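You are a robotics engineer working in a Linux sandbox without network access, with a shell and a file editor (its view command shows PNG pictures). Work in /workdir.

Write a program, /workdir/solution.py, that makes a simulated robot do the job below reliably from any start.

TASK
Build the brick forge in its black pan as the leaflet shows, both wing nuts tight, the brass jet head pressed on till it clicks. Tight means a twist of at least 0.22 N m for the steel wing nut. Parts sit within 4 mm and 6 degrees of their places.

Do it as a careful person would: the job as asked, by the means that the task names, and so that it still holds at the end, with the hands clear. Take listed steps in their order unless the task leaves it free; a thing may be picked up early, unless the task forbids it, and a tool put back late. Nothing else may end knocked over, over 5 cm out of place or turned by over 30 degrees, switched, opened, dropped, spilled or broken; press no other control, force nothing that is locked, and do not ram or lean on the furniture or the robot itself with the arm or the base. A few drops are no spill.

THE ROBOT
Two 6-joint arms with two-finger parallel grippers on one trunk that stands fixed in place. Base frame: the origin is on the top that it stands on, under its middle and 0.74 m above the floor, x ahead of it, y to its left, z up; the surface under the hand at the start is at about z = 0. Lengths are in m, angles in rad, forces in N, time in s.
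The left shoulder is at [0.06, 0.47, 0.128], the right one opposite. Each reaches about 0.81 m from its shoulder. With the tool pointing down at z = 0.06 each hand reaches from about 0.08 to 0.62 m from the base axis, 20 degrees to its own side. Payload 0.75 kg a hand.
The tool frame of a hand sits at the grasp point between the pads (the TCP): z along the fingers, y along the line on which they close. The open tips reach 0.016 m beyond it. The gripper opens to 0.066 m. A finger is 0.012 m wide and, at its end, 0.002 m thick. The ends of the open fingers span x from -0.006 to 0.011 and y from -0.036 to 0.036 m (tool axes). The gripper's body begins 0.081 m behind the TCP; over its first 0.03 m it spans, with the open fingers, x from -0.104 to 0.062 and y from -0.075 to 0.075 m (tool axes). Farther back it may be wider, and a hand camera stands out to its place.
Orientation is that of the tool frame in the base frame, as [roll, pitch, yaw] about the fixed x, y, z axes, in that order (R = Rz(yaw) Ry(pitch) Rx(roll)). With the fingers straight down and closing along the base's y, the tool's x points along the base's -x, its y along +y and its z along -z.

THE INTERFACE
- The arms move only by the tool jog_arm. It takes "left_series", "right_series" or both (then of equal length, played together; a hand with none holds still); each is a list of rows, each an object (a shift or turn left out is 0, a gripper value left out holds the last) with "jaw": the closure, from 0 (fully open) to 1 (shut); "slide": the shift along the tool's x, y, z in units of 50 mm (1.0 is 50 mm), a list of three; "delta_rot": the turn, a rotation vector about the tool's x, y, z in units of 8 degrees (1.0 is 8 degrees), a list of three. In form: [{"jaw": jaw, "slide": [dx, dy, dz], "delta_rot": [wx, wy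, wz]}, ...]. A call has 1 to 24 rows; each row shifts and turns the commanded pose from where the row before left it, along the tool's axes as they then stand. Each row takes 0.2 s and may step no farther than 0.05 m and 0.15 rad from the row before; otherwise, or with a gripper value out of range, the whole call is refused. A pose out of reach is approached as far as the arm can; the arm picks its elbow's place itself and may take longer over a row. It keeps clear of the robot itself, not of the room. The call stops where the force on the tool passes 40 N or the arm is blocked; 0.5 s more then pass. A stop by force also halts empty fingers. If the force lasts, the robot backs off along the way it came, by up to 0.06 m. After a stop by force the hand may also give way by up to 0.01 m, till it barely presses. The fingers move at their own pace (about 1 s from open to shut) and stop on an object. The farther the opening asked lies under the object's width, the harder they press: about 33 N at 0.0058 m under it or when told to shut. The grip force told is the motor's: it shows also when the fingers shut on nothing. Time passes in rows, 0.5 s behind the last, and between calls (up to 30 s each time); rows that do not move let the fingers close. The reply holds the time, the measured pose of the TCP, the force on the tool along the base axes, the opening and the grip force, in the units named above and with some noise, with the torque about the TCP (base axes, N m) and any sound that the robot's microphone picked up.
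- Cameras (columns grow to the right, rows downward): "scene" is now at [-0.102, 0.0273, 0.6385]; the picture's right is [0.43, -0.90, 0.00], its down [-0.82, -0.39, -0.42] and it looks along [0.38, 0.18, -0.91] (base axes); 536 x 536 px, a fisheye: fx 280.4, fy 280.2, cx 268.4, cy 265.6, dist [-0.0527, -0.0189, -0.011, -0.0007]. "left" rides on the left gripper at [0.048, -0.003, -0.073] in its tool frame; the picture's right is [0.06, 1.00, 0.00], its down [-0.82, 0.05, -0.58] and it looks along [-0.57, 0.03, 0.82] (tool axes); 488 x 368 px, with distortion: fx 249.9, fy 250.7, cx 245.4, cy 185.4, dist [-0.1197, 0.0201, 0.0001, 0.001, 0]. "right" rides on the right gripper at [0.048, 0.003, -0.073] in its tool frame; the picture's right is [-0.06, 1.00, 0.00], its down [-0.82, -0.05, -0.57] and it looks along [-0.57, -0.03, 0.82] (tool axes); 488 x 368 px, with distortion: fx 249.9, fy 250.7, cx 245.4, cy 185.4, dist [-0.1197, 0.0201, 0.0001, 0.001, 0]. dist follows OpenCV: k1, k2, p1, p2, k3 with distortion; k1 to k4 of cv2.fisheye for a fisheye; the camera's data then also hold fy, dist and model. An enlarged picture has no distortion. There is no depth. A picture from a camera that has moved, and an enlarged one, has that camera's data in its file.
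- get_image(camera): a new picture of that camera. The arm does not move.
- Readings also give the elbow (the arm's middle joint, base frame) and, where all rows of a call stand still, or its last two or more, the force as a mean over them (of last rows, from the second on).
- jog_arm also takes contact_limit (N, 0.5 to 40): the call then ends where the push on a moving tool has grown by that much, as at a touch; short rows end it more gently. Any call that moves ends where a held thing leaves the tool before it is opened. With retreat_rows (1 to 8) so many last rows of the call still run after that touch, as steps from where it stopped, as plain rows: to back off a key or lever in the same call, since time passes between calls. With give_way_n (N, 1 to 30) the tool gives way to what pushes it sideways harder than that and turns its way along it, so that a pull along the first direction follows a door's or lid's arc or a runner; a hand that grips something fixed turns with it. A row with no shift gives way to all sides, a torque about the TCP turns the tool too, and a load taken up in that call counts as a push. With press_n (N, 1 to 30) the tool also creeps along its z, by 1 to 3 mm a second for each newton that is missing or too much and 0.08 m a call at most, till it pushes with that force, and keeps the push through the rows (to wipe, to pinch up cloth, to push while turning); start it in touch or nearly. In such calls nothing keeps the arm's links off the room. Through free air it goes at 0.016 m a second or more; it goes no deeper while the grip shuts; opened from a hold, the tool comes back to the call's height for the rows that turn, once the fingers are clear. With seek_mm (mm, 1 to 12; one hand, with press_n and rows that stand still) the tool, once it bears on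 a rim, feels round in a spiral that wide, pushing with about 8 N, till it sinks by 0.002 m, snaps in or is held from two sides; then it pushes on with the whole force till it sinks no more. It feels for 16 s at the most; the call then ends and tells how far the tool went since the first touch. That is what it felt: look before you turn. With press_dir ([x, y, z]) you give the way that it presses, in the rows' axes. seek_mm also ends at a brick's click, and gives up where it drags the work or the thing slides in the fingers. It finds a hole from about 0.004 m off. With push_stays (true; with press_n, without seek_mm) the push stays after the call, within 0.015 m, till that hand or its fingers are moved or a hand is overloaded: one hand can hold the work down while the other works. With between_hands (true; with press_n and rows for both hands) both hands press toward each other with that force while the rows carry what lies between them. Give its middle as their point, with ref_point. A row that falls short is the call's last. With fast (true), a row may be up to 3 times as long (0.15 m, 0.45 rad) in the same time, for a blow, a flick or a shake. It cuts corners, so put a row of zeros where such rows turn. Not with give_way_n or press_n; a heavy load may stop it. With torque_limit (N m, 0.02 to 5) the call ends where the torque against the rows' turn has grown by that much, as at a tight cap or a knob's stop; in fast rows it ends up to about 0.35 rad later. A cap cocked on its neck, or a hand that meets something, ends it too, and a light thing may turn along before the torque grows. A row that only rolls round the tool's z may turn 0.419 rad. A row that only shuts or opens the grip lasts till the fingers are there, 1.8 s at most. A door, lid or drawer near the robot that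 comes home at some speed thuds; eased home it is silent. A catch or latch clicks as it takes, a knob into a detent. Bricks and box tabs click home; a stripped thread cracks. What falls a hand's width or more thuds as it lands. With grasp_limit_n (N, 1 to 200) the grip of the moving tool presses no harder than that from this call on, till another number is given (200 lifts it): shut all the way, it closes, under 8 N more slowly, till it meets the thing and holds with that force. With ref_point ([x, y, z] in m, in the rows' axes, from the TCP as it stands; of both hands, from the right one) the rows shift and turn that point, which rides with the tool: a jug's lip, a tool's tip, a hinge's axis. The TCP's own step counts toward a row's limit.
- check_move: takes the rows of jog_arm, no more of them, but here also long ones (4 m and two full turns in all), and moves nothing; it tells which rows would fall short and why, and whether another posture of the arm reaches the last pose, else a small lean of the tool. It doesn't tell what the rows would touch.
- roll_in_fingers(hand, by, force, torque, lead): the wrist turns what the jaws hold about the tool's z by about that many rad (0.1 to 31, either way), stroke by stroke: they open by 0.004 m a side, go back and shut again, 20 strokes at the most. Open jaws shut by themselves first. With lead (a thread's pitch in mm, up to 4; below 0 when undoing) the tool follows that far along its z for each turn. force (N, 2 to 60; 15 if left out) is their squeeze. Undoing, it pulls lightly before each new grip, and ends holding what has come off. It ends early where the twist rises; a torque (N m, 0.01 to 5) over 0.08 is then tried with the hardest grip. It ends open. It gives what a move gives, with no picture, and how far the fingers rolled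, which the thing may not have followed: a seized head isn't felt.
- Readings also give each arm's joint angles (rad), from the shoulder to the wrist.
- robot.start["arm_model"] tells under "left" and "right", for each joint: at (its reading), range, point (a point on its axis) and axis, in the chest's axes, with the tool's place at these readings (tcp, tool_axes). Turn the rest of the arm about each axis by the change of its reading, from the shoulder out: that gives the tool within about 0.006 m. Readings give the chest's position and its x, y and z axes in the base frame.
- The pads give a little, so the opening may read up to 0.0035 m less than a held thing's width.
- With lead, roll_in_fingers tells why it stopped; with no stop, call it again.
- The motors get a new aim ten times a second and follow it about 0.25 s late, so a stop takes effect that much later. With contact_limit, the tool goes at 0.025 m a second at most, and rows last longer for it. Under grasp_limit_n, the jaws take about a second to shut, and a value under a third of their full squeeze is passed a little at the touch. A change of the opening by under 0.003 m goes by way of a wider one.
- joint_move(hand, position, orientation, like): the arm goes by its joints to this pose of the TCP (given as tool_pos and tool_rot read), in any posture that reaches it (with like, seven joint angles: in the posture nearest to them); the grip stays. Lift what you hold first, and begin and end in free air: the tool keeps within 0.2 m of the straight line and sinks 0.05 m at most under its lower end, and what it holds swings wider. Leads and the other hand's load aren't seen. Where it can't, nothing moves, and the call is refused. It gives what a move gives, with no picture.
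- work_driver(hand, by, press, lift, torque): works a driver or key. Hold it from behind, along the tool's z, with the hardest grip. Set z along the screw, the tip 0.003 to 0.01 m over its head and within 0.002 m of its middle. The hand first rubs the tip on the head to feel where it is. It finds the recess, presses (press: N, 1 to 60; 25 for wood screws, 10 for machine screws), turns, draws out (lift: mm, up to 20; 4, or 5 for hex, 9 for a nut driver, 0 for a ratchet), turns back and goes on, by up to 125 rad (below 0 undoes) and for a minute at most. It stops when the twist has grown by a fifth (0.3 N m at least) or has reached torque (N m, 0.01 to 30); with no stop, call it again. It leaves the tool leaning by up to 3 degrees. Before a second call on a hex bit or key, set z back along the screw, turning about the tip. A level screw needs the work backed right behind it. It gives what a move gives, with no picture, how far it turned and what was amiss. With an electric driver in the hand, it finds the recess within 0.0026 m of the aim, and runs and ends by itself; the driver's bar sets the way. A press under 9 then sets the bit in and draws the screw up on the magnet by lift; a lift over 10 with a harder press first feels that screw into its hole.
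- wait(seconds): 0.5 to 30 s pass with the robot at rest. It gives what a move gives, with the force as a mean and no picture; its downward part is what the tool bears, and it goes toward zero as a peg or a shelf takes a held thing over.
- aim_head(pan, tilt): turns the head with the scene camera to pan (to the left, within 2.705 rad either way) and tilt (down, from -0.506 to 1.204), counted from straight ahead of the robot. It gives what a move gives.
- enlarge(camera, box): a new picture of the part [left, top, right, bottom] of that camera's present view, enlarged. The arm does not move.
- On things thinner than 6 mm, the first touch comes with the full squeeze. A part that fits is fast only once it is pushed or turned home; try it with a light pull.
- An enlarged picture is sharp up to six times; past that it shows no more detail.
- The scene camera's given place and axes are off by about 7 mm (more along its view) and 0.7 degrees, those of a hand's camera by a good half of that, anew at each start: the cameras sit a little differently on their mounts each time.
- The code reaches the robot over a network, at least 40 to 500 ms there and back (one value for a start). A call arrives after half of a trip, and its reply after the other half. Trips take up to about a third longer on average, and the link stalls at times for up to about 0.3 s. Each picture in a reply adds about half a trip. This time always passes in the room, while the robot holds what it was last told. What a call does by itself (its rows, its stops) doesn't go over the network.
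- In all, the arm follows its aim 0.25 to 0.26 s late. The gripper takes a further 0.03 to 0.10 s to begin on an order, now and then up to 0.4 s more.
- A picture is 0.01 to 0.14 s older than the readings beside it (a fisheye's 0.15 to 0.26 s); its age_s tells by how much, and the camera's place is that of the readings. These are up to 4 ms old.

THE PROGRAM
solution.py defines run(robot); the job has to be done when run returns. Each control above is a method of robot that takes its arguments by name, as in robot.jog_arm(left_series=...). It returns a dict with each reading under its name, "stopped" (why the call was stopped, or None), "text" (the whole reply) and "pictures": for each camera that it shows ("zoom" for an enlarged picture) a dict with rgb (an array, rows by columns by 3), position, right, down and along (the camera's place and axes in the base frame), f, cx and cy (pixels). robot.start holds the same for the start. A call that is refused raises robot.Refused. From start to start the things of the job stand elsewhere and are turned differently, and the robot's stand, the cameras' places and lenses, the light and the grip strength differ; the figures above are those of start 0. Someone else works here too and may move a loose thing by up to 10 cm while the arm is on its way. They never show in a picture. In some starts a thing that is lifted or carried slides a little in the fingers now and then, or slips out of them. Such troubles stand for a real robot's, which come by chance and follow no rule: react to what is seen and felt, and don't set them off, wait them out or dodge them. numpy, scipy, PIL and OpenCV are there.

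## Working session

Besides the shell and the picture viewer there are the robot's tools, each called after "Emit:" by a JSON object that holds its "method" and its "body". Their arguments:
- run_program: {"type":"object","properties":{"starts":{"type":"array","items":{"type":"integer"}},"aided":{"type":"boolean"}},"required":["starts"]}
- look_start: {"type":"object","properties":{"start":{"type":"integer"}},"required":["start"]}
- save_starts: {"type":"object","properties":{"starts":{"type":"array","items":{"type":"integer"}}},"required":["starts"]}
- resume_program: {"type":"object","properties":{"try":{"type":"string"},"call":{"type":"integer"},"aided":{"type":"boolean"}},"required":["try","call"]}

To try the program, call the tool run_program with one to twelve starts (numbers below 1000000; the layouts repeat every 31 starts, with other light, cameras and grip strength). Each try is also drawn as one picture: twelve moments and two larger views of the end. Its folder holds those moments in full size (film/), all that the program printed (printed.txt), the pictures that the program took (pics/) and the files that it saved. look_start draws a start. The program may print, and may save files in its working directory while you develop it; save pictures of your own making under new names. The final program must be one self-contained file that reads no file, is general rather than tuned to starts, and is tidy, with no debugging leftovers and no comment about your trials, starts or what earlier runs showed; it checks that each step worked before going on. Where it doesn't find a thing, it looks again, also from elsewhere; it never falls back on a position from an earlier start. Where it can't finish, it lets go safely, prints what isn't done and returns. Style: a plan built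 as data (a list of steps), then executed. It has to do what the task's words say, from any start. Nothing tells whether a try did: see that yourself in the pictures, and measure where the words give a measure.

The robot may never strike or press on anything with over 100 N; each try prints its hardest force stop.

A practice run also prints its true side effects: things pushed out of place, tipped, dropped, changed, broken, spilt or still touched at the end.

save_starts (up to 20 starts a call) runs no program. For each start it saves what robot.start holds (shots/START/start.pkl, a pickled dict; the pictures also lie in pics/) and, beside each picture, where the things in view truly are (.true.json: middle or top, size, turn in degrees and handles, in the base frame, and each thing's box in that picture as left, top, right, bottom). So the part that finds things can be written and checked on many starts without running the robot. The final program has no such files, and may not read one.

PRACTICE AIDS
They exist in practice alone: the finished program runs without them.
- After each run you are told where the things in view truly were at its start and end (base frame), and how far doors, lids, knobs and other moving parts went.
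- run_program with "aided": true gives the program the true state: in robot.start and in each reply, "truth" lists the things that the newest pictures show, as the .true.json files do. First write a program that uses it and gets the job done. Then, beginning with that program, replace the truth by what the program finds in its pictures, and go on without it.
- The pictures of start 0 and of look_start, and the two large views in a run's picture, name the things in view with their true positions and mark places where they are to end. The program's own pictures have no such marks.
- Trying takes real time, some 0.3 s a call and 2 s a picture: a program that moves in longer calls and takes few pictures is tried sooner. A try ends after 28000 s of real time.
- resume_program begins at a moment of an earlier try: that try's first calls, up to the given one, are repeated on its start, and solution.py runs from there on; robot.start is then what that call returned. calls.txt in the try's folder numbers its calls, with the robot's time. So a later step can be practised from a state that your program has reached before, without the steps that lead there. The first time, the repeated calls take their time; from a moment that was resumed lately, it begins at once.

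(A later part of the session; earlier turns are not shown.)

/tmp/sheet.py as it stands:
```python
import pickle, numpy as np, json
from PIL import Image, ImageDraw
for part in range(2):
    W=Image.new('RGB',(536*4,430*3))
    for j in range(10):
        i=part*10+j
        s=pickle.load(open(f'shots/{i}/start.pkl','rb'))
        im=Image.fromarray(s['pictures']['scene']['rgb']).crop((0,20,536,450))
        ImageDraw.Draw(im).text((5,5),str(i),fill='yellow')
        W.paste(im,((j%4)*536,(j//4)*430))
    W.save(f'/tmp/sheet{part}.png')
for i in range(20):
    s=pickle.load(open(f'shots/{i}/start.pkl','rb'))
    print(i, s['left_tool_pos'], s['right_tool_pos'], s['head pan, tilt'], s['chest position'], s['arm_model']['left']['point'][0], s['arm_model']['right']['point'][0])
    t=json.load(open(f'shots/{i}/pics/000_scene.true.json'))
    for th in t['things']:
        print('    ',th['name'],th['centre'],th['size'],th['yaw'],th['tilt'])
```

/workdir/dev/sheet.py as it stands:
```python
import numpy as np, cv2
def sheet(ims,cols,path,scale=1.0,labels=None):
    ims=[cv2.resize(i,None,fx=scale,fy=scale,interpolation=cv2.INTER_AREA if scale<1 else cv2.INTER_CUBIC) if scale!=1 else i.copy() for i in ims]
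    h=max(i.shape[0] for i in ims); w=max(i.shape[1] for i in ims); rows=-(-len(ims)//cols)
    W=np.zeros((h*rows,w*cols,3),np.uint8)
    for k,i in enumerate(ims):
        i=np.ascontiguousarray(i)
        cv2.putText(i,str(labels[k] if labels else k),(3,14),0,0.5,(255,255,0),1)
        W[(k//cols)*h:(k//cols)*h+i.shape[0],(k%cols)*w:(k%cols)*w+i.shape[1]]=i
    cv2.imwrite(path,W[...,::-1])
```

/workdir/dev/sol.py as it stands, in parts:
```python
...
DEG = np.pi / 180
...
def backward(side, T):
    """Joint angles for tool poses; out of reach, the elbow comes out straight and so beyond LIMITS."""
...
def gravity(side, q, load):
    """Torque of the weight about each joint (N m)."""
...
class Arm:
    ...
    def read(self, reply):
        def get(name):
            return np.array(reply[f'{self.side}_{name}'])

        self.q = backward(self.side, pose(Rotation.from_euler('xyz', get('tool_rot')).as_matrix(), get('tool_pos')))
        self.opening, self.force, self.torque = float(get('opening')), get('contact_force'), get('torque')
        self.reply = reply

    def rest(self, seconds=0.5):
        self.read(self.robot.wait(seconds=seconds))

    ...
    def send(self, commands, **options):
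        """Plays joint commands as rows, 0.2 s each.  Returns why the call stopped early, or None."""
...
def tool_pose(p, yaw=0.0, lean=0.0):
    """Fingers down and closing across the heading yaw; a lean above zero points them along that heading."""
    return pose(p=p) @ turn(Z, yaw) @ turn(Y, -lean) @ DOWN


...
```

```bash
cd /workdir; cut -c1-230 runs/009_start0/log.txt | awk 'NR>14 && NR<62'; echo ...; grep -E "down|left True|left False|CHECK|TEXT|STOP" runs/009_start0/log.txt
```

```text
[19 52]   mv right 45 err [0.5, -1.8, 5.2, -0.6, -0.0, -0.1] F [2.7, -1.3, 2.0] 
[20 53]   mv right 1 err [0.9, -1.1, -0.7, -0.4, 0.4, 0.1] F [-1.9, 0.5, -3.7] 
[22 63]   mv left 45 err [3.8, 2.8, -6.4, 0.1, 0.6, 0.3] F [-4.5, 4.4, -2.3] 
[23 64]   mv left 1 err [-0.9, 0.0, -1.3, 0.1, 0.3, 0.4] F [2.1, -0.7, 1.7] 
[24 64] look left | pan 0.85/137 [0.1, 1.2, 3.6, -0.6, 1.2, 2.7]
[25 66]   mv left 1 err [-0.4, 0.2, 1.2, -0.2, -0.2, -0.1] F [-4.3, 5.4, -3.1] 
[26 70]   mv left 19 err [-0.8, -0.5, 3.0, -0.2, -0.1, -0.2] F [3.7, -4.0, 1.5] 
[27 71]   mv left 1 err [0.1, -0.7, 0.4, -0.1, 0.2, -0.2] F [1.1, 0.0, -3.3] 
[28 71] look left | pan 0.83/142 [-2.1, 2.6, -3.2, 0.5, 1.0, 0.4]
[29 76]   mv left 18 err [0.6, 0.7, -3.9, 0.5, 0.3, 0.3] F [-2.0, 5.7, -2.5] 
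[30 77]   mv left 1 err [-0.5, -0.1, 0.1, -0.3, -0.3, -0.4] F [-0.5, -0.2, 0.4] 
[31 77] look left | pan 0.88/132 
[31 77] CHECKPOINT cal
[33 85]   mv left 21 err [0.2, -1.0, -0.1, 0.1, -0.0, 0.2] F [-3.4, 1.0, 0.6] 
[34 86]   mv left 5 err [1.3, 2.0, -0.8, -0.0, 0.1, -0.2] F [0.8, -1.1, 2.3] 
[35 86] look left | pan 0.60/140 [-0.4, -1.8, 0.4, 0.1, -0.0, -0.0] | tile 0.96/168 [-1.0, -0.1, -1.9, 0.3, 0.1, -0.3]
[36 86] look scene | pan 0.85/115  | tile 0.93/116 
[37 88]   mv left 2 err [-0.5, -0.3, -0.3, 0.3, 0.2, 0.1] F [1.3, -1.3, 1.5] 
[38 90]   mv left 4 err [-0.3, -0.7, 1.5, -0.1, -0.2, 0.2] F [0.3, 0.3, 0.3] 
[39 91]   mv left 2 err [-0.7, 0.1, -1.2, -0.1, -0.2, -0.2] F [0.7, 0.1, 2.5] 
[42 95]   mv left 4 err [1.6, -1.3, 6.7, -0.2, -0.2, -0.1] F [0.3, -1.0, -8.4] 
[43 95] look left | pan 0.59/22  | tile 0.88/152 [-1.4, 0.7, -0.3, -0.1, -0.5, -0.1]
[44 95] look scene | pan 0.89/112  | tile 0.62/136 
[45 99]   mv left 5 err [-0.7, 0.9, -1.3, 0.0, -0.1, -0.3] F [2.0, -0.6, -7.2] 
[46 103]   mv left 17 err [1.3, 1.6, -4.2, 0.2, 0.4, 0.7] F [-7.1, 7.8, -5.5] 
[47 104]   mv left 3 err [-1.3, -2.0, 3.0, -0.1, -0.3, -0.5] F [7.0, -9.9, -3.8] 
[48 104] look left | pan 0.80/85  | tile 0.92/152 
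[49 104] look scene | pan 0.77/320  | tile 0.86/163 
[50 106]   mv left 1 err [1.0, -0.0, 1.6, 0.0, -0.1, 0.3] F [1.1, -1.7, -7.6] 
[51 107]   mv left 1 err [-0.1, 0.8, -3.1, -0.0, 0.3, -0.3] F [-1.6, 1.3, -3.1] 
[52 108]   mv left 1 err [-0.0, 0.1, -0.5, -0.1, 0.2, 0.2] F [1.1, -1.1, -2.2] 
[53 108] look left | pan 0.82/75  | tile 0.93/152 
[54 108] look scene | pan 0.76/312  | tile 0.83/162 
[55 110]   mv left 1 err [-0.1, -0.8, 2.0, 0.1, -0.1, 0.1] F [2.1, -3.0, -2.3] 
[56 111]   mv left 1 err [-1.5, -0.3, -0.0, 0.2, 0.1, -0.1] F [-6.0, 8.4, -4.4] 
[57 112]   mv left 1 err [-0.5, -1.0, 0.4, -0.3, -0.3, -0.1] F [-6.8, 9.9, -4.4] 
[58 113]   mv left 1 err [3.1, 2.0, 1.6, -0.3, -0.0, -0.0] F [2.7, -4.9, -4.5] 
[59 114]   mv left 1 err [-0.5, -1.0, -1.2, 0.3, 0.1, 0.4] F [7.8, -10.8, -3.5] 
[60 114]   mv left 1 err [-1.1, 0.3, -5.1, 0.5, 0.2, -0.2] F [-6.5, 9.2, -5.1] 
[61 115]   mv left 1 err [0.5, 0.6, 1.0, -0.2, -0.0, -0.2] F [-0.5, 1.5, -2.6] 
[62 117]   mv left 5 err [-0.4, 0.6, -1.1, -0.0, 0.0, 0.1] F [-1.0, 0.5, 1.4] contact
[62 117] tile down (array([-0.,  0., -0.]), np.float64(0.0012920770173152382))
[65 121]   mv left 7 err [-0.5, 0.1, -3.3, 0.1, 0.2, 0.3] F [-5.3, 9.1, -1.8] 
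[66 121] look left | pan 0.78/101  | tile 1.00/166 [0.0, -0.1, 1.3, -0.2, 0.3, 0.3]
[67 121] look scene | pan 0.76/345  | tile 0.97/164 
[67 121] tile left True (array([-0.,  0., -0.]), np.float64(0.0030372246531377768))
[67 121] CHECKPOINT tile
...
[31 77] CHECKPOINT cal
[62 117] tile down (array([-0.,  0., -0.]), np.float64(0.0012920770173152382))
[67 121] tile left True (array([-0.,  0., -0.]), np.float64(0.0030372246531377768))
[67 121] CHECKPOINT tile
[106 174] back wall down (array([0., 0., 0.]), np.float64(0.004393612171329796))
[111 178] back wall left True (array([ 0.,  0., -0.]), np.float64(0.008481463431056217))
[111 178] CHECKPOINT back_wall
[151 236] first wall down (array([ 0., -0., -0.]), np.float64(0.004592337079520592))
[156 240] first wall left True (array([ 0., -0., -0.]), np.float64(0.01655139561928542))
[156 240] CHECKPOINT first_wall
[194 297] second wall down (array([-0.,  0., -0.]), np.float64(0.0053789680986090094))
[199 301] second wall left True (array([-0.,  0., -0.]), np.float64(0.00548686379945706))
[199 301] CHECKPOINT second_wall
[243 371] roof down (array([-0., -0.,  0.]), np.float64(0.003950206671326063))
[248 375] roof left True (array([ 0., -0.,  0.]), np.float64(0.016942730901800127))
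[248 375] CHECKPOINT roof
```

View /workdir/runs/009_start0/film.png

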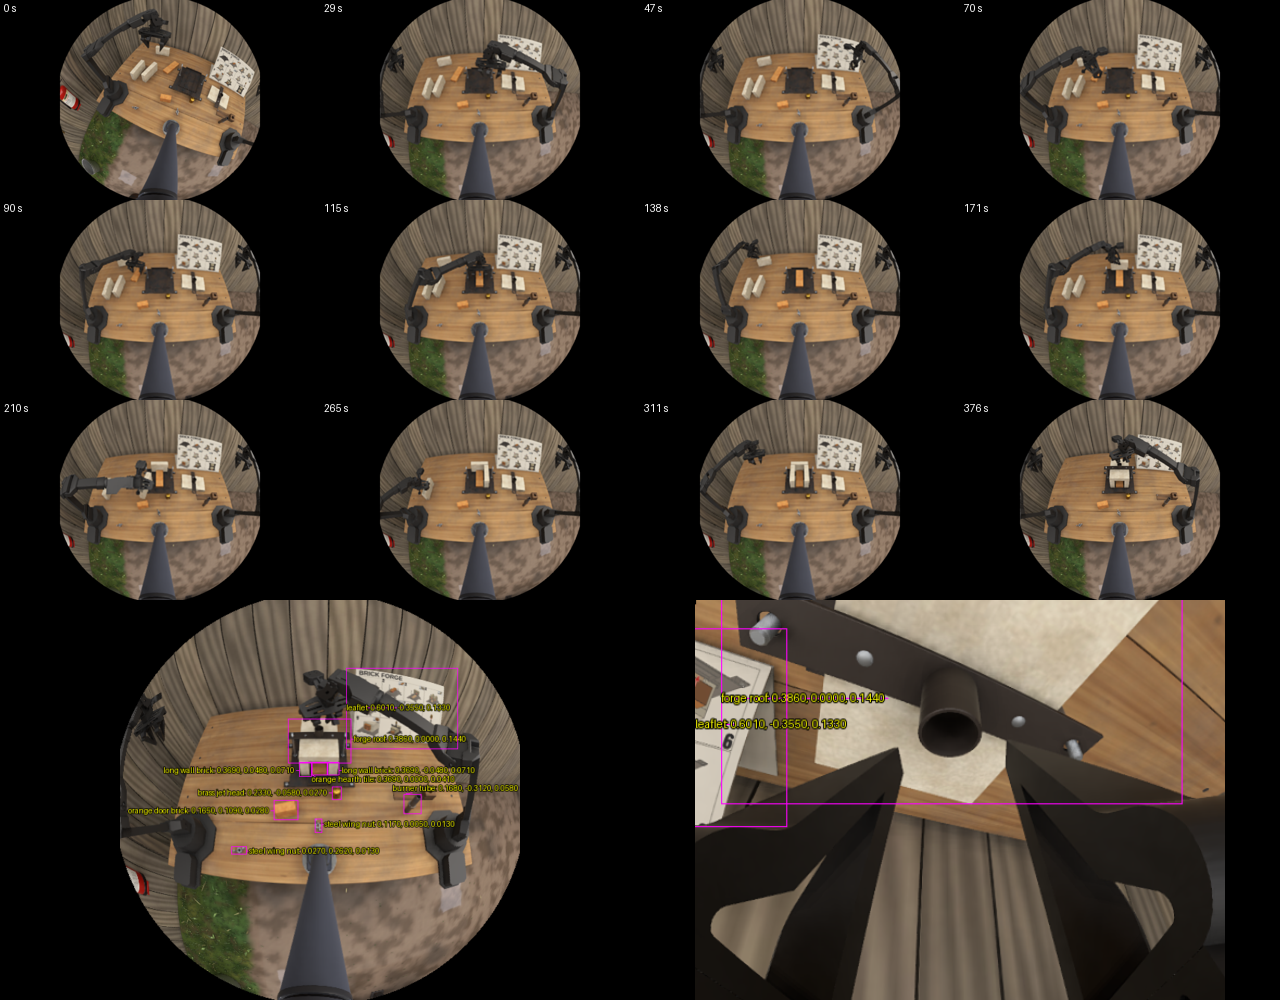

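```bash
cd /workdir/dev; cat > t5.py <<'E'
from dv import *
import sys
recs,mv=pickle.load(open(sys.argv[1]+'/recs.pkl','rb')); a,b=int(sys.argv[2]),int(sys.argv[3])
prev={}
for m in mv:
    p=prev.get(m['side']); prev[m['side']]=m
    if p and a<=m['n']<=b: print(m['n'],'want',(m['aim']-m['q0'])/DEG,'dq',(m['q']-m['q0'])/DEG,'lag',(m['cmd']-m['q'])/DEG,gravity(m['side'],m['q'],m['load'])[1:3])
E
python3 t5.py ../runs/009_start0 45 62;python3 t5.py ../runs/009_start0 138 151; python3 - <<'E'
import pickle
recs,mv=pickle.load(open('/workdir/runs/009_start0/recs.pkl','rb'))
for n,name,k,r in recs:
    if n in (40,41,42,61,62,63): print(n,name,r['text'][:900].split('right')[0].replace('\n',' | '))
E
```

```text
45 want [  0.    -5.44 -10.33   0.01  15.78  -0.04] dq [ -0.01  -5.18 -10.99  -0.07  16.27  -0.4 ] lag [-0.3  -2.21 -0.33  0.26 -0.07  0.02] [7.87 3.85]
46 want [-19.49  23.61 -40.89   0.32  16.94 -38.08] dq [-19.78  23.69 -41.86   0.57  17.48 -37.69] lag [-0.01 -0.82  0.67 -0.02 -1.05 -0.37] [9.64 3.82]
47 want [  0.3   -1.82  12.97  -0.23 -10.79  -0.43] dq [  0.59  -1.87  13.64  -0.41 -11.19  -0.58] lag [-0.02 -2.66  0.95 -0.07 -0.64 -0.21] [9.59 3.88]
50 want [-0.1  -0.03 -0.57 -0.12  0.35  0.28] dq [-0.16 -0.17  0.   -0.19 -0.02  0.52] lag [-0.24 -2.51 -0.6  -0.    0.17  0.03] [9.58 3.88]
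51 want [ 0.06  0.23  1.18  0.07 -1.47 -0.24] dq [-0.07  0.25  0.54  0.33 -1.02 -0.67] lag [ 0.17 -0.65  0.88 -0.03 -0.65 -0.02] [9.6  3.89]
52 want [ 0.13 -0.02  0.65 -0.26 -0.45  0.43] dq [ 0.04  0.02  0.47 -0.03 -0.31  0.57] lag [ 0.26 -0.66  1.06 -0.5  -0.79  0.32] [9.6  3.88]
55 want [ 0.08  0.14  0.96 -0.32 -1.1  -0.14] dq [ 0.19  0.01  1.59 -0.46 -1.57  0.09] lag [ 0.15 -0.53  0.43 -0.38 -0.31 -0.39] [9.59 3.88]
56 want [-0.11  0.13 -0.62  0.15  0.47 -0.23] dq [ 0.05  0.04 -0.47  0.1   0.15 -0.2 ] lag [-0.29 -0.16 -0.7  -0.1   0.45 -0.43] [9.6  3.89]
57 want [-0.16  0.08 -0.15  0.05  0.32 -0.03] dq [-0.04  0.35 -0.57 -0.02  0.84 -0.05] lag [-0.42 -0.43 -0.28 -0.08 -0.08 -0.38] [9.61 3.87]
58 want [-0.13 -0.27  0.42  0.07 -0.52  0.01] dq [-0.54  0.03  0.16  0.19 -0.33 -0.43] lag [-0.05 -2.62  0.96 -0.26 -0.71  0.05] [9.61 3.88]
59 want [ 0.42 -0.3   0.27 -0.12 -0.2   0.44] dq [ 0.56 -0.87  1.1  -0.22 -0.79  1.03] lag [ 0.09 -2.33  0.13 -0.4  -0.12 -0.07] [9.57 3.89]
60 want [-0.14  0.57 -0.83  0.1   0.58 -0.59] dq [-0.02  0.23 -1.18 -0.01  0.8  -0.63] lag [-0.3  -0.11 -0.5  -0.04  0.1  -0.51] [9.59 3.89]
61 want [-0.12  0.33  0.36  0.12 -0.22  0.04] dq [-0.22  0.61  0.02  0.18 -0.01 -0.26] lag [-0.25 -0.39  0.82 -0.07 -0.54 -0.25] [9.61 3.88]
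62 want [ 0.1   0.07  2.36 -0.06 -2.57  0.31] dq [ 0.08  0.3   1.71 -0.01 -2.13  0.33] lag [ 0.03 -0.62  1.61 -0.06 -1.05  0.14] [9.62 3.87]
138 want [ 0.14 -0.15 -0.3  -0.05  0.    0.69] dq [ 0.05 -0.3  -0.62  0.14 -0.1   0.88] lag [ 0.33 -2.35 -0.55  0.14 -0.09  0.23] [10.02  4.45]
139 want [ 0.09  0.15  0.31 -0.19  0.11 -0.19] dq [ 0.09  0.11  0.09 -0.22  0.79 -0.18] lag [ 0.33 -0.34  0.75 -0.07 -0.33 -0.26] [10.01  4.43]
140 want [-0.    0.05  0.21  0.03 -0.68 -0.01] dq [ 0.01  0.15  0.5  -0.03 -0.98 -0.08] lag [ 0.32 -0.45  0.46 -0.05 -0.46 -0.17] [10.03  4.43]
141 want [-0.01 -0.1  -0.29  0.06  0.31  0.08] dq [ 0.08 -0.07 -1.5  -0.1   0.92  0.19] lag [ 0.24 -2.45  0.58  0.05 -0.64 -0.36] [10.04  4.45]
144 want [-0.25 -0.18  2.81  0.9  -1.94 -1.23] dq [-0.21 -0.05  3.78  0.97 -2.42 -1.4 ] lag [-0.08 -2.57  0.69  0.22 -0.6  -0.19] [10.    4.41]
145 want [-0.05 -0.11 -1.   -0.07  0.49  0.17] dq [-0.14 -0.14 -1.13 -0.02  0.74  0.75] lag [ 0.01 -2.54 -0.27  0.25 -0.41 -0.3 ] [10.    4.43]
146 want [ 0.09  0.04  0.12 -0.04 -0.25 -0.58] dq [ 0.02  0.01  0.31  0.09 -0.49 -0.98] lag [ 0.36 -0.55  0.62  0.16 -0.61 -0.38] [10.01  4.43]
147 want [ 0.07  0.03 -0.2  -0.13  0.24  0.39] dq [ 0.1   0.22 -0.27 -0.05  0.19  0.26] lag [ 0.38 -0.44 -0.39 -0.16 -0.12  0.23] [10.02  4.43]
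148 want [-0.03 -0.18  0.07 -0.08  0.05  0.14] dq [ 0.05  0.02 -0.01 -0.35  0.17  0.79] lag [ 0.02 -2.6   0.78  0.1  -0.29 -0.42] [10.02  4.43]
149 want [-0.08 -0.2   0.08  0.26 -0.12 -0.65] dq [-0.03 -0.64  0.73  0.52 -0.47 -1.52] lag [-0.03 -2.45  0.3   0.08 -0.37 -0.03] [9.98 4.43]
150 want [-0.05  0.44 -0.65 -0.26  0.36  0.87] dq [-0.06  0.04 -0.55 -0.17  0.19  1.25] lag [-0.02 -0.09 -0.89 -0.24  0.24  0.06] [9.99 4.44]
151 want [ 0.01  1.07  2.89  0.58 -2.83 -2.6 ] dq [ 0.03  0.88  2.96  0.72 -2.94 -2.64] lag [-0.04  0.39  0.13 -0.21 -0.08 -0.39] [10.02  4.41]
40 jog_arm time_s: 92.5 | left_tool_pos: [0.4434, 0.1812, 0.0272] | left_tool_rot: [-3.114, -0.023, 2.871] | left_contact_force: [1.3, -0.1, 6.0] | left_mean force: [1.32, -0.63, 4.27] | left_torque: [0.22, 0.13, -0.01] | left_opening: 0.0519 | left_gripper_force: 32.4 | left_joint angles: [0.632, 0.559, 0.0, 1.44, 0.038, 1.157, 0.346] | left_elbow: [0.2319, 0.3434, 0.3515] | 
41 wait time_s: 93.6 | left_tool_pos: [0.4434, 0.1812, 0.0272] | left_tool_rot: [-3.114, -0.023, 2.871] | left_contact_force: [0.6, 0.2, 5.8] | left_mean force: [0.62, 0.03, 5.15] | left_torque: [0.24, 0.13, 0.01] | left_opening: 0.0519 | left_gripper_force: 32.9 | left_joint angles: [0.632, 0.559, 0.0, 1.44, 0.038, 1.155, 0.346] | left_elbow: [0.2319, 0.3434, 0.3515] | 
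42 jog_arm time_s: 95.0 | left_tool_pos: [0.4417, 0.1825, 0.0355] | left_tool_rot: [-3.116, -0.028, 2.871] | left_contact_force: [0.3, -1.0, -8.4] | left_torque: [-0.05, -0.13, 0.01] | left_opening: 0.0519 | left_gripper_force: 33.1 | left_joint angles: [0.632, 0.543, 0.0, 1.436, 0.038, 1.18, 0.346] | left_elbow: [0.2256, 0.3455, 0.3531] | 
61 jog_arm time_s: 115.1 | left_tool_pos: [0.3704, 0.0039, 0.0684] | left_tool_rot: [-3.135, -0.04, -3.088] | left_contact_force: [-0.5, 1.5, -2.6] | left_torque: [0.0, 0.06, -0.01] | left_opening: 0.0519 | left_gripper_force: 33.4 | left_joint angles: [0.97, 0.841, 0.0, 0.782, 0.038, 1.536, 1.021] | left_elbow: [0.2081, 0.254, 0.2822] | 
62 jog_arm time_s: 116.7 | left_tool_pos: [0.3713, 0.0039, 0.0565] | left_tool_rot: [-3.133, -0.039, -3.091] | left_contact_force: [-1.0, 0.5, 1.4] | left_torque: [0.02, -0.12, 0.04] | left_opening: 0.0519 | left_gripper_force: 32.5 | left_joint angles: [0.969, 0.845, 0.0, 0.813, 0.038, 1.496, 1.016] | left_elbow: [0.2084, 0.2536, 0.283] | 
63 jog_arm time_s: 117.8 | left_tool_pos: [0.3715, 0.004, 0.0544] | left_tool_rot: [-3.131, -0.039, -3.091] | left_contact_force: [2.6, -4.6, 2.3] | left_mean force: [1.69, -3.27, 2.9] | left_torque: [0.16, 0.07, -0.05] | left_opening: 0.0598 | left_gripper_force: 1.1 | left_joint angles: [0.969, 0.845, 0.0, 0.82, 0.038, 1.487, 1.014] | left_elbow: [0.2084, 0.2536, 0.283] | 
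```

```bash
cd /workdir; cp solution.py dev/run_first5.py; cat > solution.py <<'E'
import sys; sys.path.insert(0,'/workdir/dev')
from harness import *
@guarded
def run(robot):
    arm=Arm(robot,'left'); T=tool_pose((.37,.03,.2),0,25*DEG)
    arm.read(robot.joint_move(hand='left',position=T[:3,3].tolist(),orientation=Rotation.from_matrix(T[:3,:3]).as_euler('xyz').tolist()))
    q0=arm.command=backward('left',T); out=[]
    W=np.array([.6,1.6,1.2,.8,1,1])*DEG
    def go(a,rows,tag):
        arm.send(np.linspace(arm.command,q0+a*W,rows+1)[1:]); out.append((tag,a,rows,(arm.q-q0)/DEG,(arm.command-arm.q)/DEG))
    go(0,1,'init')
    for a in np.r_[np.arange(1,13),np.arange(11,-14,-1),np.arange(-12,4)]*.125: go(a,1,'stair')
    for rows in (1,2,4,8,16):
        for a in (-2,-1,0,1,2,1,0,-1): go(a,rows,'ramp')
    for i in range(3): arm.rest(2); out.append(('wait',0,0,(arm.q-q0)/DEG,(arm.command-arm.q)/DEG))
    pickle.dump(out,open('out.pkl','wb'))
E
```

```text
(no output)
```

Emit:
{"method": "run_program", "body": {"starts": [0], "aided": true}}

```text
start 0: the program ran to its end; ended at 129 s after 98 calls; force stops 0; side effects: none; picture: runs/010_start0/film.png
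truly, at the start (base frame, m): orange hearth tile middle [0.443, 0.178, 0.013], turned 71.0 degrees; back wall brick middle [0.579, 0.315, 0.043], turned -83.0 degrees; long wall brick middle [0.308, 0.299, 0.043], turned -101.0 degrees; long wall brick middle [0.291, 0.393, 0.043], turned -93.0 degrees; orange door brick middle [0.165, 0.109, 0.028], turned 103.0 degrees; forge roof middle [0.355, -0.26, 0.031], turned 173.0 degrees; burner tube middle [0.168, -0.312, 0.058], turned -127.0 degrees; steel wing nut middle [0.117, 0.005, 0.013], turned 21.0 degrees; steel wing nut middle [0.027, 0.262, 0.013], turned -72.0 degrees; brass jet head middle [0.233, -0.058, 0.027], turned -38.0 degrees; leaflet middle [0.601, -0.355, 0.133], turned -91.0 degrees
truly, at the end (base frame, m): orange hearth tile middle [0.443, 0.178, 0.013], turned 71.0 degrees; back wall brick middle [0.579, 0.315, 0.043], turned -83.0 degrees; long wall brick middle [0.308, 0.299, 0.043], turned -101.0 degrees; long wall brick middle [0.291, 0.393, 0.043], turned -93.0 degrees; orange door brick middle [0.165, 0.109, 0.028], turned 103.0 degrees; forge roof middle [0.355, -0.26, 0.031], turned 173.0 degrees; burner tube middle [0.168, -0.312, 0.058], turned -127.0 degrees; steel wing nut middle [0.117, 0.005, 0.013], turned 21.0 degrees; steel wing nut middle [0.027, 0.262, 0.013], turned -72.0 degrees; brass jet head middle [0.233, -0.058, 0.027], turned -38.0 degrees; leaflet middle [0.601, -0.355, 0.133], turned -91.0 degrees
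cpu 1 sim 129 calls 98
```

```bash
cd /workdir; python3 - <<'E'
import pickle,glob,numpy as np
np.set_printoptions(precision=2,suppress=True,linewidth=200,floatmode='fixed')
for t,a,r,q,l in pickle.load(open(sorted(glob.glob('runs/*/out.pkl'))[-1],'rb')): print(t[0],'%5.2f'%a,r,' '.join('%5.2f'%v for v in q),'|',' '.join('%5.2f'%v for v in l))
E
```

```text
i  0.00 1  0.02  0.49  0.68 -0.34  0.59  0.20 | -0.02 -0.49 -0.68  0.34 -0.59 -0.20
s  0.12 1  0.05  0.70  0.64 -0.26  0.32  0.14 |  0.03 -0.50 -0.49  0.36 -0.19 -0.02
s  0.25 1  0.00  0.90  0.61 -0.08  0.24  0.11 |  0.15 -0.50 -0.31  0.28  0.01  0.14
s  0.38 1  0.01  0.97  0.71  0.09  0.27  0.14 |  0.21 -0.37 -0.26  0.21  0.11  0.24
s  0.50 1  0.01  1.35  0.62  0.22  0.59  0.38 |  0.29 -0.55 -0.02  0.18 -0.09  0.12
s  0.62 1  0.14  1.43  0.71  0.37  0.55  0.58 |  0.23 -0.43  0.04  0.13  0.07  0.05
s  0.75 1  0.40  1.48  1.28  0.39  0.56  0.58 |  0.05 -0.28 -0.38  0.21  0.19  0.17
s  0.88 1  0.45  1.52  1.34  0.45  0.56  0.69 |  0.08 -0.12 -0.29  0.25  0.31  0.19
s  1.00 1  0.43  2.05  1.40  0.67  0.95  0.85 |  0.17 -0.45 -0.20  0.13  0.05  0.15
s  1.12 1  0.73  2.14  1.51  0.59  1.08  1.45 | -0.05 -0.34 -0.16  0.31  0.05 -0.33
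s  1.25 1  0.71  2.30  1.61  0.78  1.16  1.42 |  0.04 -0.30 -0.11  0.22  0.09 -0.17
s  1.38 1  0.75  2.50  1.93  0.96  1.22  1.24 |  0.08 -0.30 -0.28  0.14  0.15  0.13
s  1.50 1  0.77  2.59  2.05  1.08  1.19  1.37 |  0.13 -0.19 -0.25  0.12  0.31  0.13
s  1.38 1  0.77  2.72  2.07  0.97  1.37  1.62 |  0.06 -0.52 -0.42  0.13  0.00 -0.25
s  1.25 1  0.76  2.76  1.96  0.96  1.55  1.17 | -0.01 -0.76 -0.46  0.04 -0.30  0.08
s  1.12 1  0.79  2.81  1.78  0.83  1.45  1.16 | -0.11 -1.01 -0.43  0.07 -0.32 -0.04
s  1.00 1  0.78  2.73  1.79  0.73  1.35  1.09 | -0.18 -1.13 -0.59  0.07 -0.35 -0.09
s  0.88 1  0.81  2.78  1.48  0.56  1.21  0.96 | -0.28 -1.38 -0.43  0.14 -0.33 -0.09
s  0.75 1  0.81  2.78  1.46  0.42  0.97  0.99 | -0.36 -1.58 -0.56  0.18 -0.22 -0.24
s  0.62 1  0.61  2.69  1.43  0.32  0.84  0.70 | -0.23 -1.69 -0.68  0.18 -0.21 -0.07
s  0.50 1  0.61  2.65  1.34  0.14  0.64  0.66 | -0.31 -1.85 -0.74  0.26 -0.14 -0.16
s  0.38 1  0.48  2.75  0.98 -0.02  0.75  0.57 | -0.26 -2.15 -0.53  0.32 -0.38 -0.19
s  0.25 1  0.41  2.34  1.03 -0.07  0.57  0.32 | -0.26 -1.94 -0.73  0.27 -0.32 -0.07
s  0.12 1  0.23  2.22  0.98  0.01  0.28  0.23 | -0.16 -2.02 -0.83  0.09 -0.16 -0.11
s  0.00 1  0.12  1.97  0.78 -0.04  0.19 -0.07 | -0.12 -1.97 -0.78  0.04 -0.19  0.07
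s -0.12 1  0.14  1.54  0.70 -0.34 -0.25  0.07 | -0.21 -1.74 -0.85  0.24  0.13 -0.19
s -0.25 1  0.09  1.54  0.47 -0.39 -0.24 -0.04 | -0.24 -1.94 -0.77  0.19 -0.01 -0.21
s -0.38 1  0.10  1.45  0.06 -0.57 -0.21  0.01 | -0.32 -2.05 -0.51  0.27 -0.17 -0.39
s -0.50 1 -0.02  1.37 -0.32 -0.69 -0.23 -0.22 | -0.28 -2.17 -0.28  0.29 -0.27 -0.28
s -0.62 1 -0.22  1.29 -0.53 -0.64 -0.21 -0.47 | -0.16 -2.29 -0.22  0.14 -0.42 -0.15
s -0.75 1 -0.21  0.92 -0.62 -0.76 -0.52 -0.75 | -0.24 -2.12 -0.28  0.16 -0.23 -0.00
s -0.88 1 -0.32  0.54 -0.61 -0.77 -0.71 -0.82 | -0.20 -1.94 -0.44  0.07 -0.16 -0.06
s -1.00 1 -0.46  0.52 -0.65 -0.92 -0.69 -1.06 | -0.14 -2.12 -0.55  0.12 -0.31  0.06
s -1.12 1 -0.45  0.03 -0.56 -1.07 -1.28 -1.13 | -0.23 -1.83 -0.79  0.17  0.15  0.00
s -1.25 1 -0.49  0.08 -0.73 -1.06 -1.16 -1.22 | -0.26 -2.08 -0.77  0.06 -0.09 -0.03
s -1.38 1 -0.58 -0.43 -0.79 -1.20 -1.57 -1.27 | -0.25 -1.77 -0.86  0.10  0.20 -0.11
s -1.50 1 -0.62 -0.41 -0.89 -1.18 -1.48 -1.44 | -0.28 -1.99 -0.91 -0.02 -0.02 -0.06
s -1.62 1 -0.75 -0.58 -1.27 -1.30 -1.50 -1.69 | -0.23 -2.02 -0.68 -0.00 -0.13  0.07
s -1.50 1 -0.76 -0.64 -1.18 -1.42 -1.76 -1.49 | -0.14 -1.76 -0.62  0.22  0.26 -0.01
s -1.38 1 -0.74 -0.72 -1.06 -1.27 -1.45 -1.36 | -0.08 -1.48 -0.59  0.17  0.08 -0.02
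s -1.25 1 -0.77 -0.68 -1.13 -1.04 -1.32 -1.39 |  0.02 -1.32 -0.37  0.04  0.07  0.14
s -1.12 1 -0.68 -0.65 -1.23 -1.22 -0.92 -1.12 |  0.00 -1.15 -0.12  0.32 -0.21 -0.01
s -1.00 1 -0.69 -0.63 -1.26 -1.01 -0.88 -1.15 |  0.09 -0.97  0.06  0.21 -0.12  0.15
s -0.88 1 -0.71 -0.68 -0.85 -0.83 -0.96 -1.07 |  0.19 -0.72 -0.20  0.13  0.09  0.19
s -0.75 1 -0.58 -0.66 -0.36 -0.74 -1.01 -0.94 |  0.13 -0.54 -0.54  0.14  0.26  0.19
s -0.62 1 -0.56 -0.74 -0.00 -0.63 -1.05 -0.84 |  0.19 -0.26 -0.75  0.13  0.43  0.22
s -0.50 1 -0.57 -0.58  0.11 -0.50 -0.78 -0.61 |  0.27 -0.22 -0.71  0.10  0.28  0.11
s -0.38 1 -0.50  0.06 -0.05 -0.41 -0.16 -0.59 |  0.28 -0.66 -0.40  0.11 -0.22  0.21
s -0.25 1 -0.36  0.05 -0.06 -0.31 -0.18 -0.37 |  0.21 -0.45 -0.24  0.11 -0.07  0.12
s -0.12 1 -0.33 -0.01  0.22 -0.27 -0.35 -0.42 |  0.25 -0.19 -0.37  0.17  0.23  0.30
s  0.00 1 -0.16  0.32  0.35 -0.18 -0.23 -0.08 |  0.16 -0.32 -0.35  0.18  0.23  0.08
s  0.12 1 -0.16  0.40  0.67 -0.08 -0.32  0.12 |  0.24 -0.20 -0.52  0.18  0.45  0.01
s  0.25 1 -0.09  0.75  0.65  0.21  0.05  0.03 |  0.24 -0.35 -0.35 -0.01  0.20  0.22
s  0.38 1  0.28  0.98  0.51 -0.00  0.27  0.52 | -0.06 -0.38 -0.06  0.30  0.10 -0.15
r -2.00 1 -1.05 -0.86 -1.98 -1.51 -1.66 -1.61 | -0.15 -2.34 -0.42 -0.09 -0.34 -0.39
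r -1.00 1 -0.64 -0.85 -1.74 -1.29 -0.87 -0.86 |  0.04 -0.75  0.54  0.49 -0.13 -0.14
r  0.00 1 -0.06  0.32  0.12 -0.40 -0.17  0.03 |  0.06 -0.32 -0.12  0.40  0.17 -0.03
r  1.00 1  0.44  2.01  1.20  0.58  0.78  0.91 |  0.16 -0.41  0.00  0.22  0.22  0.09
r  2.00 1  1.05  3.55  2.43  1.20  1.71  2.00 |  0.15 -0.35 -0.03  0.40  0.29 -0.00
r  1.00 1  0.75  3.66  1.57  0.62  1.37  1.54 | -0.15 -2.06 -0.37  0.18 -0.37 -0.54
r  0.00 1  0.17  2.18  0.68 -0.15  0.32  0.33 | -0.17 -2.18 -0.68  0.15 -0.32 -0.33
r -1.00 1 -0.40  0.44 -0.17 -0.72 -0.82 -1.01 | -0.20 -2.04 -1.03 -0.08 -0.18  0.01
r -2.00 2 -1.12 -1.06 -1.72 -1.50 -1.76 -1.90 | -0.08 -2.14 -0.68 -0.10 -0.24 -0.10
r -1.00 2 -0.82 -1.09 -0.86 -0.93 -1.46 -1.18 |  0.22 -0.51 -0.34  0.13  0.46  0.18
r  0.00 2 -0.30  0.29  0.12 -0.17 -0.33 -0.48 |  0.30 -0.29 -0.12  0.17  0.33  0.48
r  1.00 2  0.36  2.14  0.91  0.69  1.16  0.88 |  0.24 -0.54  0.29  0.11 -0.16  0.12
r  2.00 2  1.22  3.44  2.52  1.08  1.69  1.81 | -0.02 -0.24 -0.12  0.52  0.31  0.19
r  1.00 2  0.87  3.53  2.40  0.56  1.08  1.20 | -0.27 -1.93 -1.20  0.24 -0.08 -0.20
r  0.00 2  0.21  1.88  1.22 -0.22  0.18  0.28 | -0.21 -1.88 -1.22  0.22 -0.18 -0.28
r -1.00 2 -0.41  0.35  0.03 -0.91 -0.91 -0.62 | -0.19 -1.95 -1.23  0.11 -0.09 -0.38
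r -2.00 4 -1.01 -1.06 -1.73 -1.64 -1.71 -2.10 | -0.19 -2.14 -0.67  0.04 -0.29  0.10
r -1.00 4 -0.64 -1.17 -0.97 -1.31 -1.16 -1.23 |  0.04 -0.43 -0.23  0.51  0.16  0.23
r  0.00 4 -0.12  0.40  0.34 -0.27 -0.09 -0.16 |  0.12 -0.40 -0.34  0.27  0.09  0.16
r  1.00 4  0.33  1.69  2.02  0.65  0.66  0.62 |  0.27 -0.09 -0.82  0.15  0.34  0.38
r  2.00 4  1.13  3.44  2.52  1.19  1.69  2.08 |  0.07 -0.24 -0.12  0.41  0.31 -0.08
r  1.00 4  0.67  3.51  1.87  0.82  1.46  1.00 | -0.07 -1.91 -0.67 -0.02 -0.46  0.00
r  0.00 4  0.32  2.19  0.81 -0.27  0.33  0.28 | -0.32 -2.19 -0.81  0.27 -0.33 -0.28
r -1.00 4 -0.44  0.62 -0.45 -0.62 -0.77 -0.98 | -0.16 -2.22 -0.75 -0.18 -0.23 -0.02
r -2.00 8 -0.97 -1.42 -1.27 -1.52 -2.28 -1.78 | -0.23 -1.78 -1.13 -0.08  0.28 -0.22
r -1.00 8 -0.73 -1.20 -0.97 -1.04 -1.20 -1.12 |  0.13 -0.40 -0.23  0.24  0.20  0.12
r  0.00 8 -0.11  0.33  0.24 -0.33 -0.30 -0.18 |  0.11 -0.33 -0.24  0.33  0.30  0.18
r  1.00 8  0.57  1.84  1.61  0.38  0.59  1.14 |  0.03 -0.24 -0.41  0.42  0.41 -0.14
r  2.00 8  1.16  3.42  2.88  1.38  1.69  1.89 |  0.04 -0.22 -0.48  0.22  0.31  0.11
r  1.00 8  0.73  3.51  1.89  0.79  1.15  0.93 | -0.13 -1.91 -0.69  0.01 -0.15  0.07
r  0.00 8  0.16  2.12  1.01 -0.04  0.17  0.04 | -0.16 -2.12 -1.01  0.04 -0.17 -0.04
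r -1.00 8 -0.46  0.48 -0.24 -0.71 -0.64 -1.16 | -0.14 -2.08 -0.96 -0.09 -0.36  0.16
r -2.00 16 -0.96 -1.13 -1.80 -1.77 -1.78 -1.87 | -0.24 -2.07 -0.60  0.17 -0.22 -0.13
r -1.00 16 -0.71 -1.12 -0.61 -0.97 -1.08 -1.12 |  0.11 -0.48 -0.59  0.17  0.08  0.12
r  0.00 16 -0.17  0.36  0.76 -0.13 -0.35 -0.00 |  0.17 -0.36 -0.76  0.13  0.35  0.00
r  1.00 16  0.52  2.04  1.59  0.63  0.90  0.99 |  0.08 -0.44 -0.39  0.17  0.10  0.01
r  2.00 16  0.86  3.27  3.01  1.43  1.65  1.66 |  0.34 -0.07 -0.61  0.17  0.35  0.34
r  1.00 16  0.74  3.37  1.98  0.61  1.28  1.33 | -0.14 -1.77 -0.78  0.19 -0.28 -0.33
r  0.00 16  0.20  1.77  0.81 -0.09 -0.13  0.06 | -0.20 -1.77 -0.81  0.09  0.13 -0.06
r -1.00 16 -0.37  0.44 -0.54 -0.96 -0.80 -0.87 | -0.23 -2.04 -0.66  0.16 -0.20 -0.13
w  0.00 0 -0.42  0.33 -0.55 -0.93 -0.76 -0.98 | -0.18 -1.93 -0.65  0.13 -0.24 -0.02
w  0.00 0 -0.38  0.26 -0.53 -0.96 -0.90 -0.92 | -0.22 -1.86 -0.67  0.16 -0.10 -0.08
w  0.00 0 -0.41  0.12 -0.43 -0.93 -0.94 -1.04 | -0.19 -1.72 -0.77  0.13 -0.06  0.04
```

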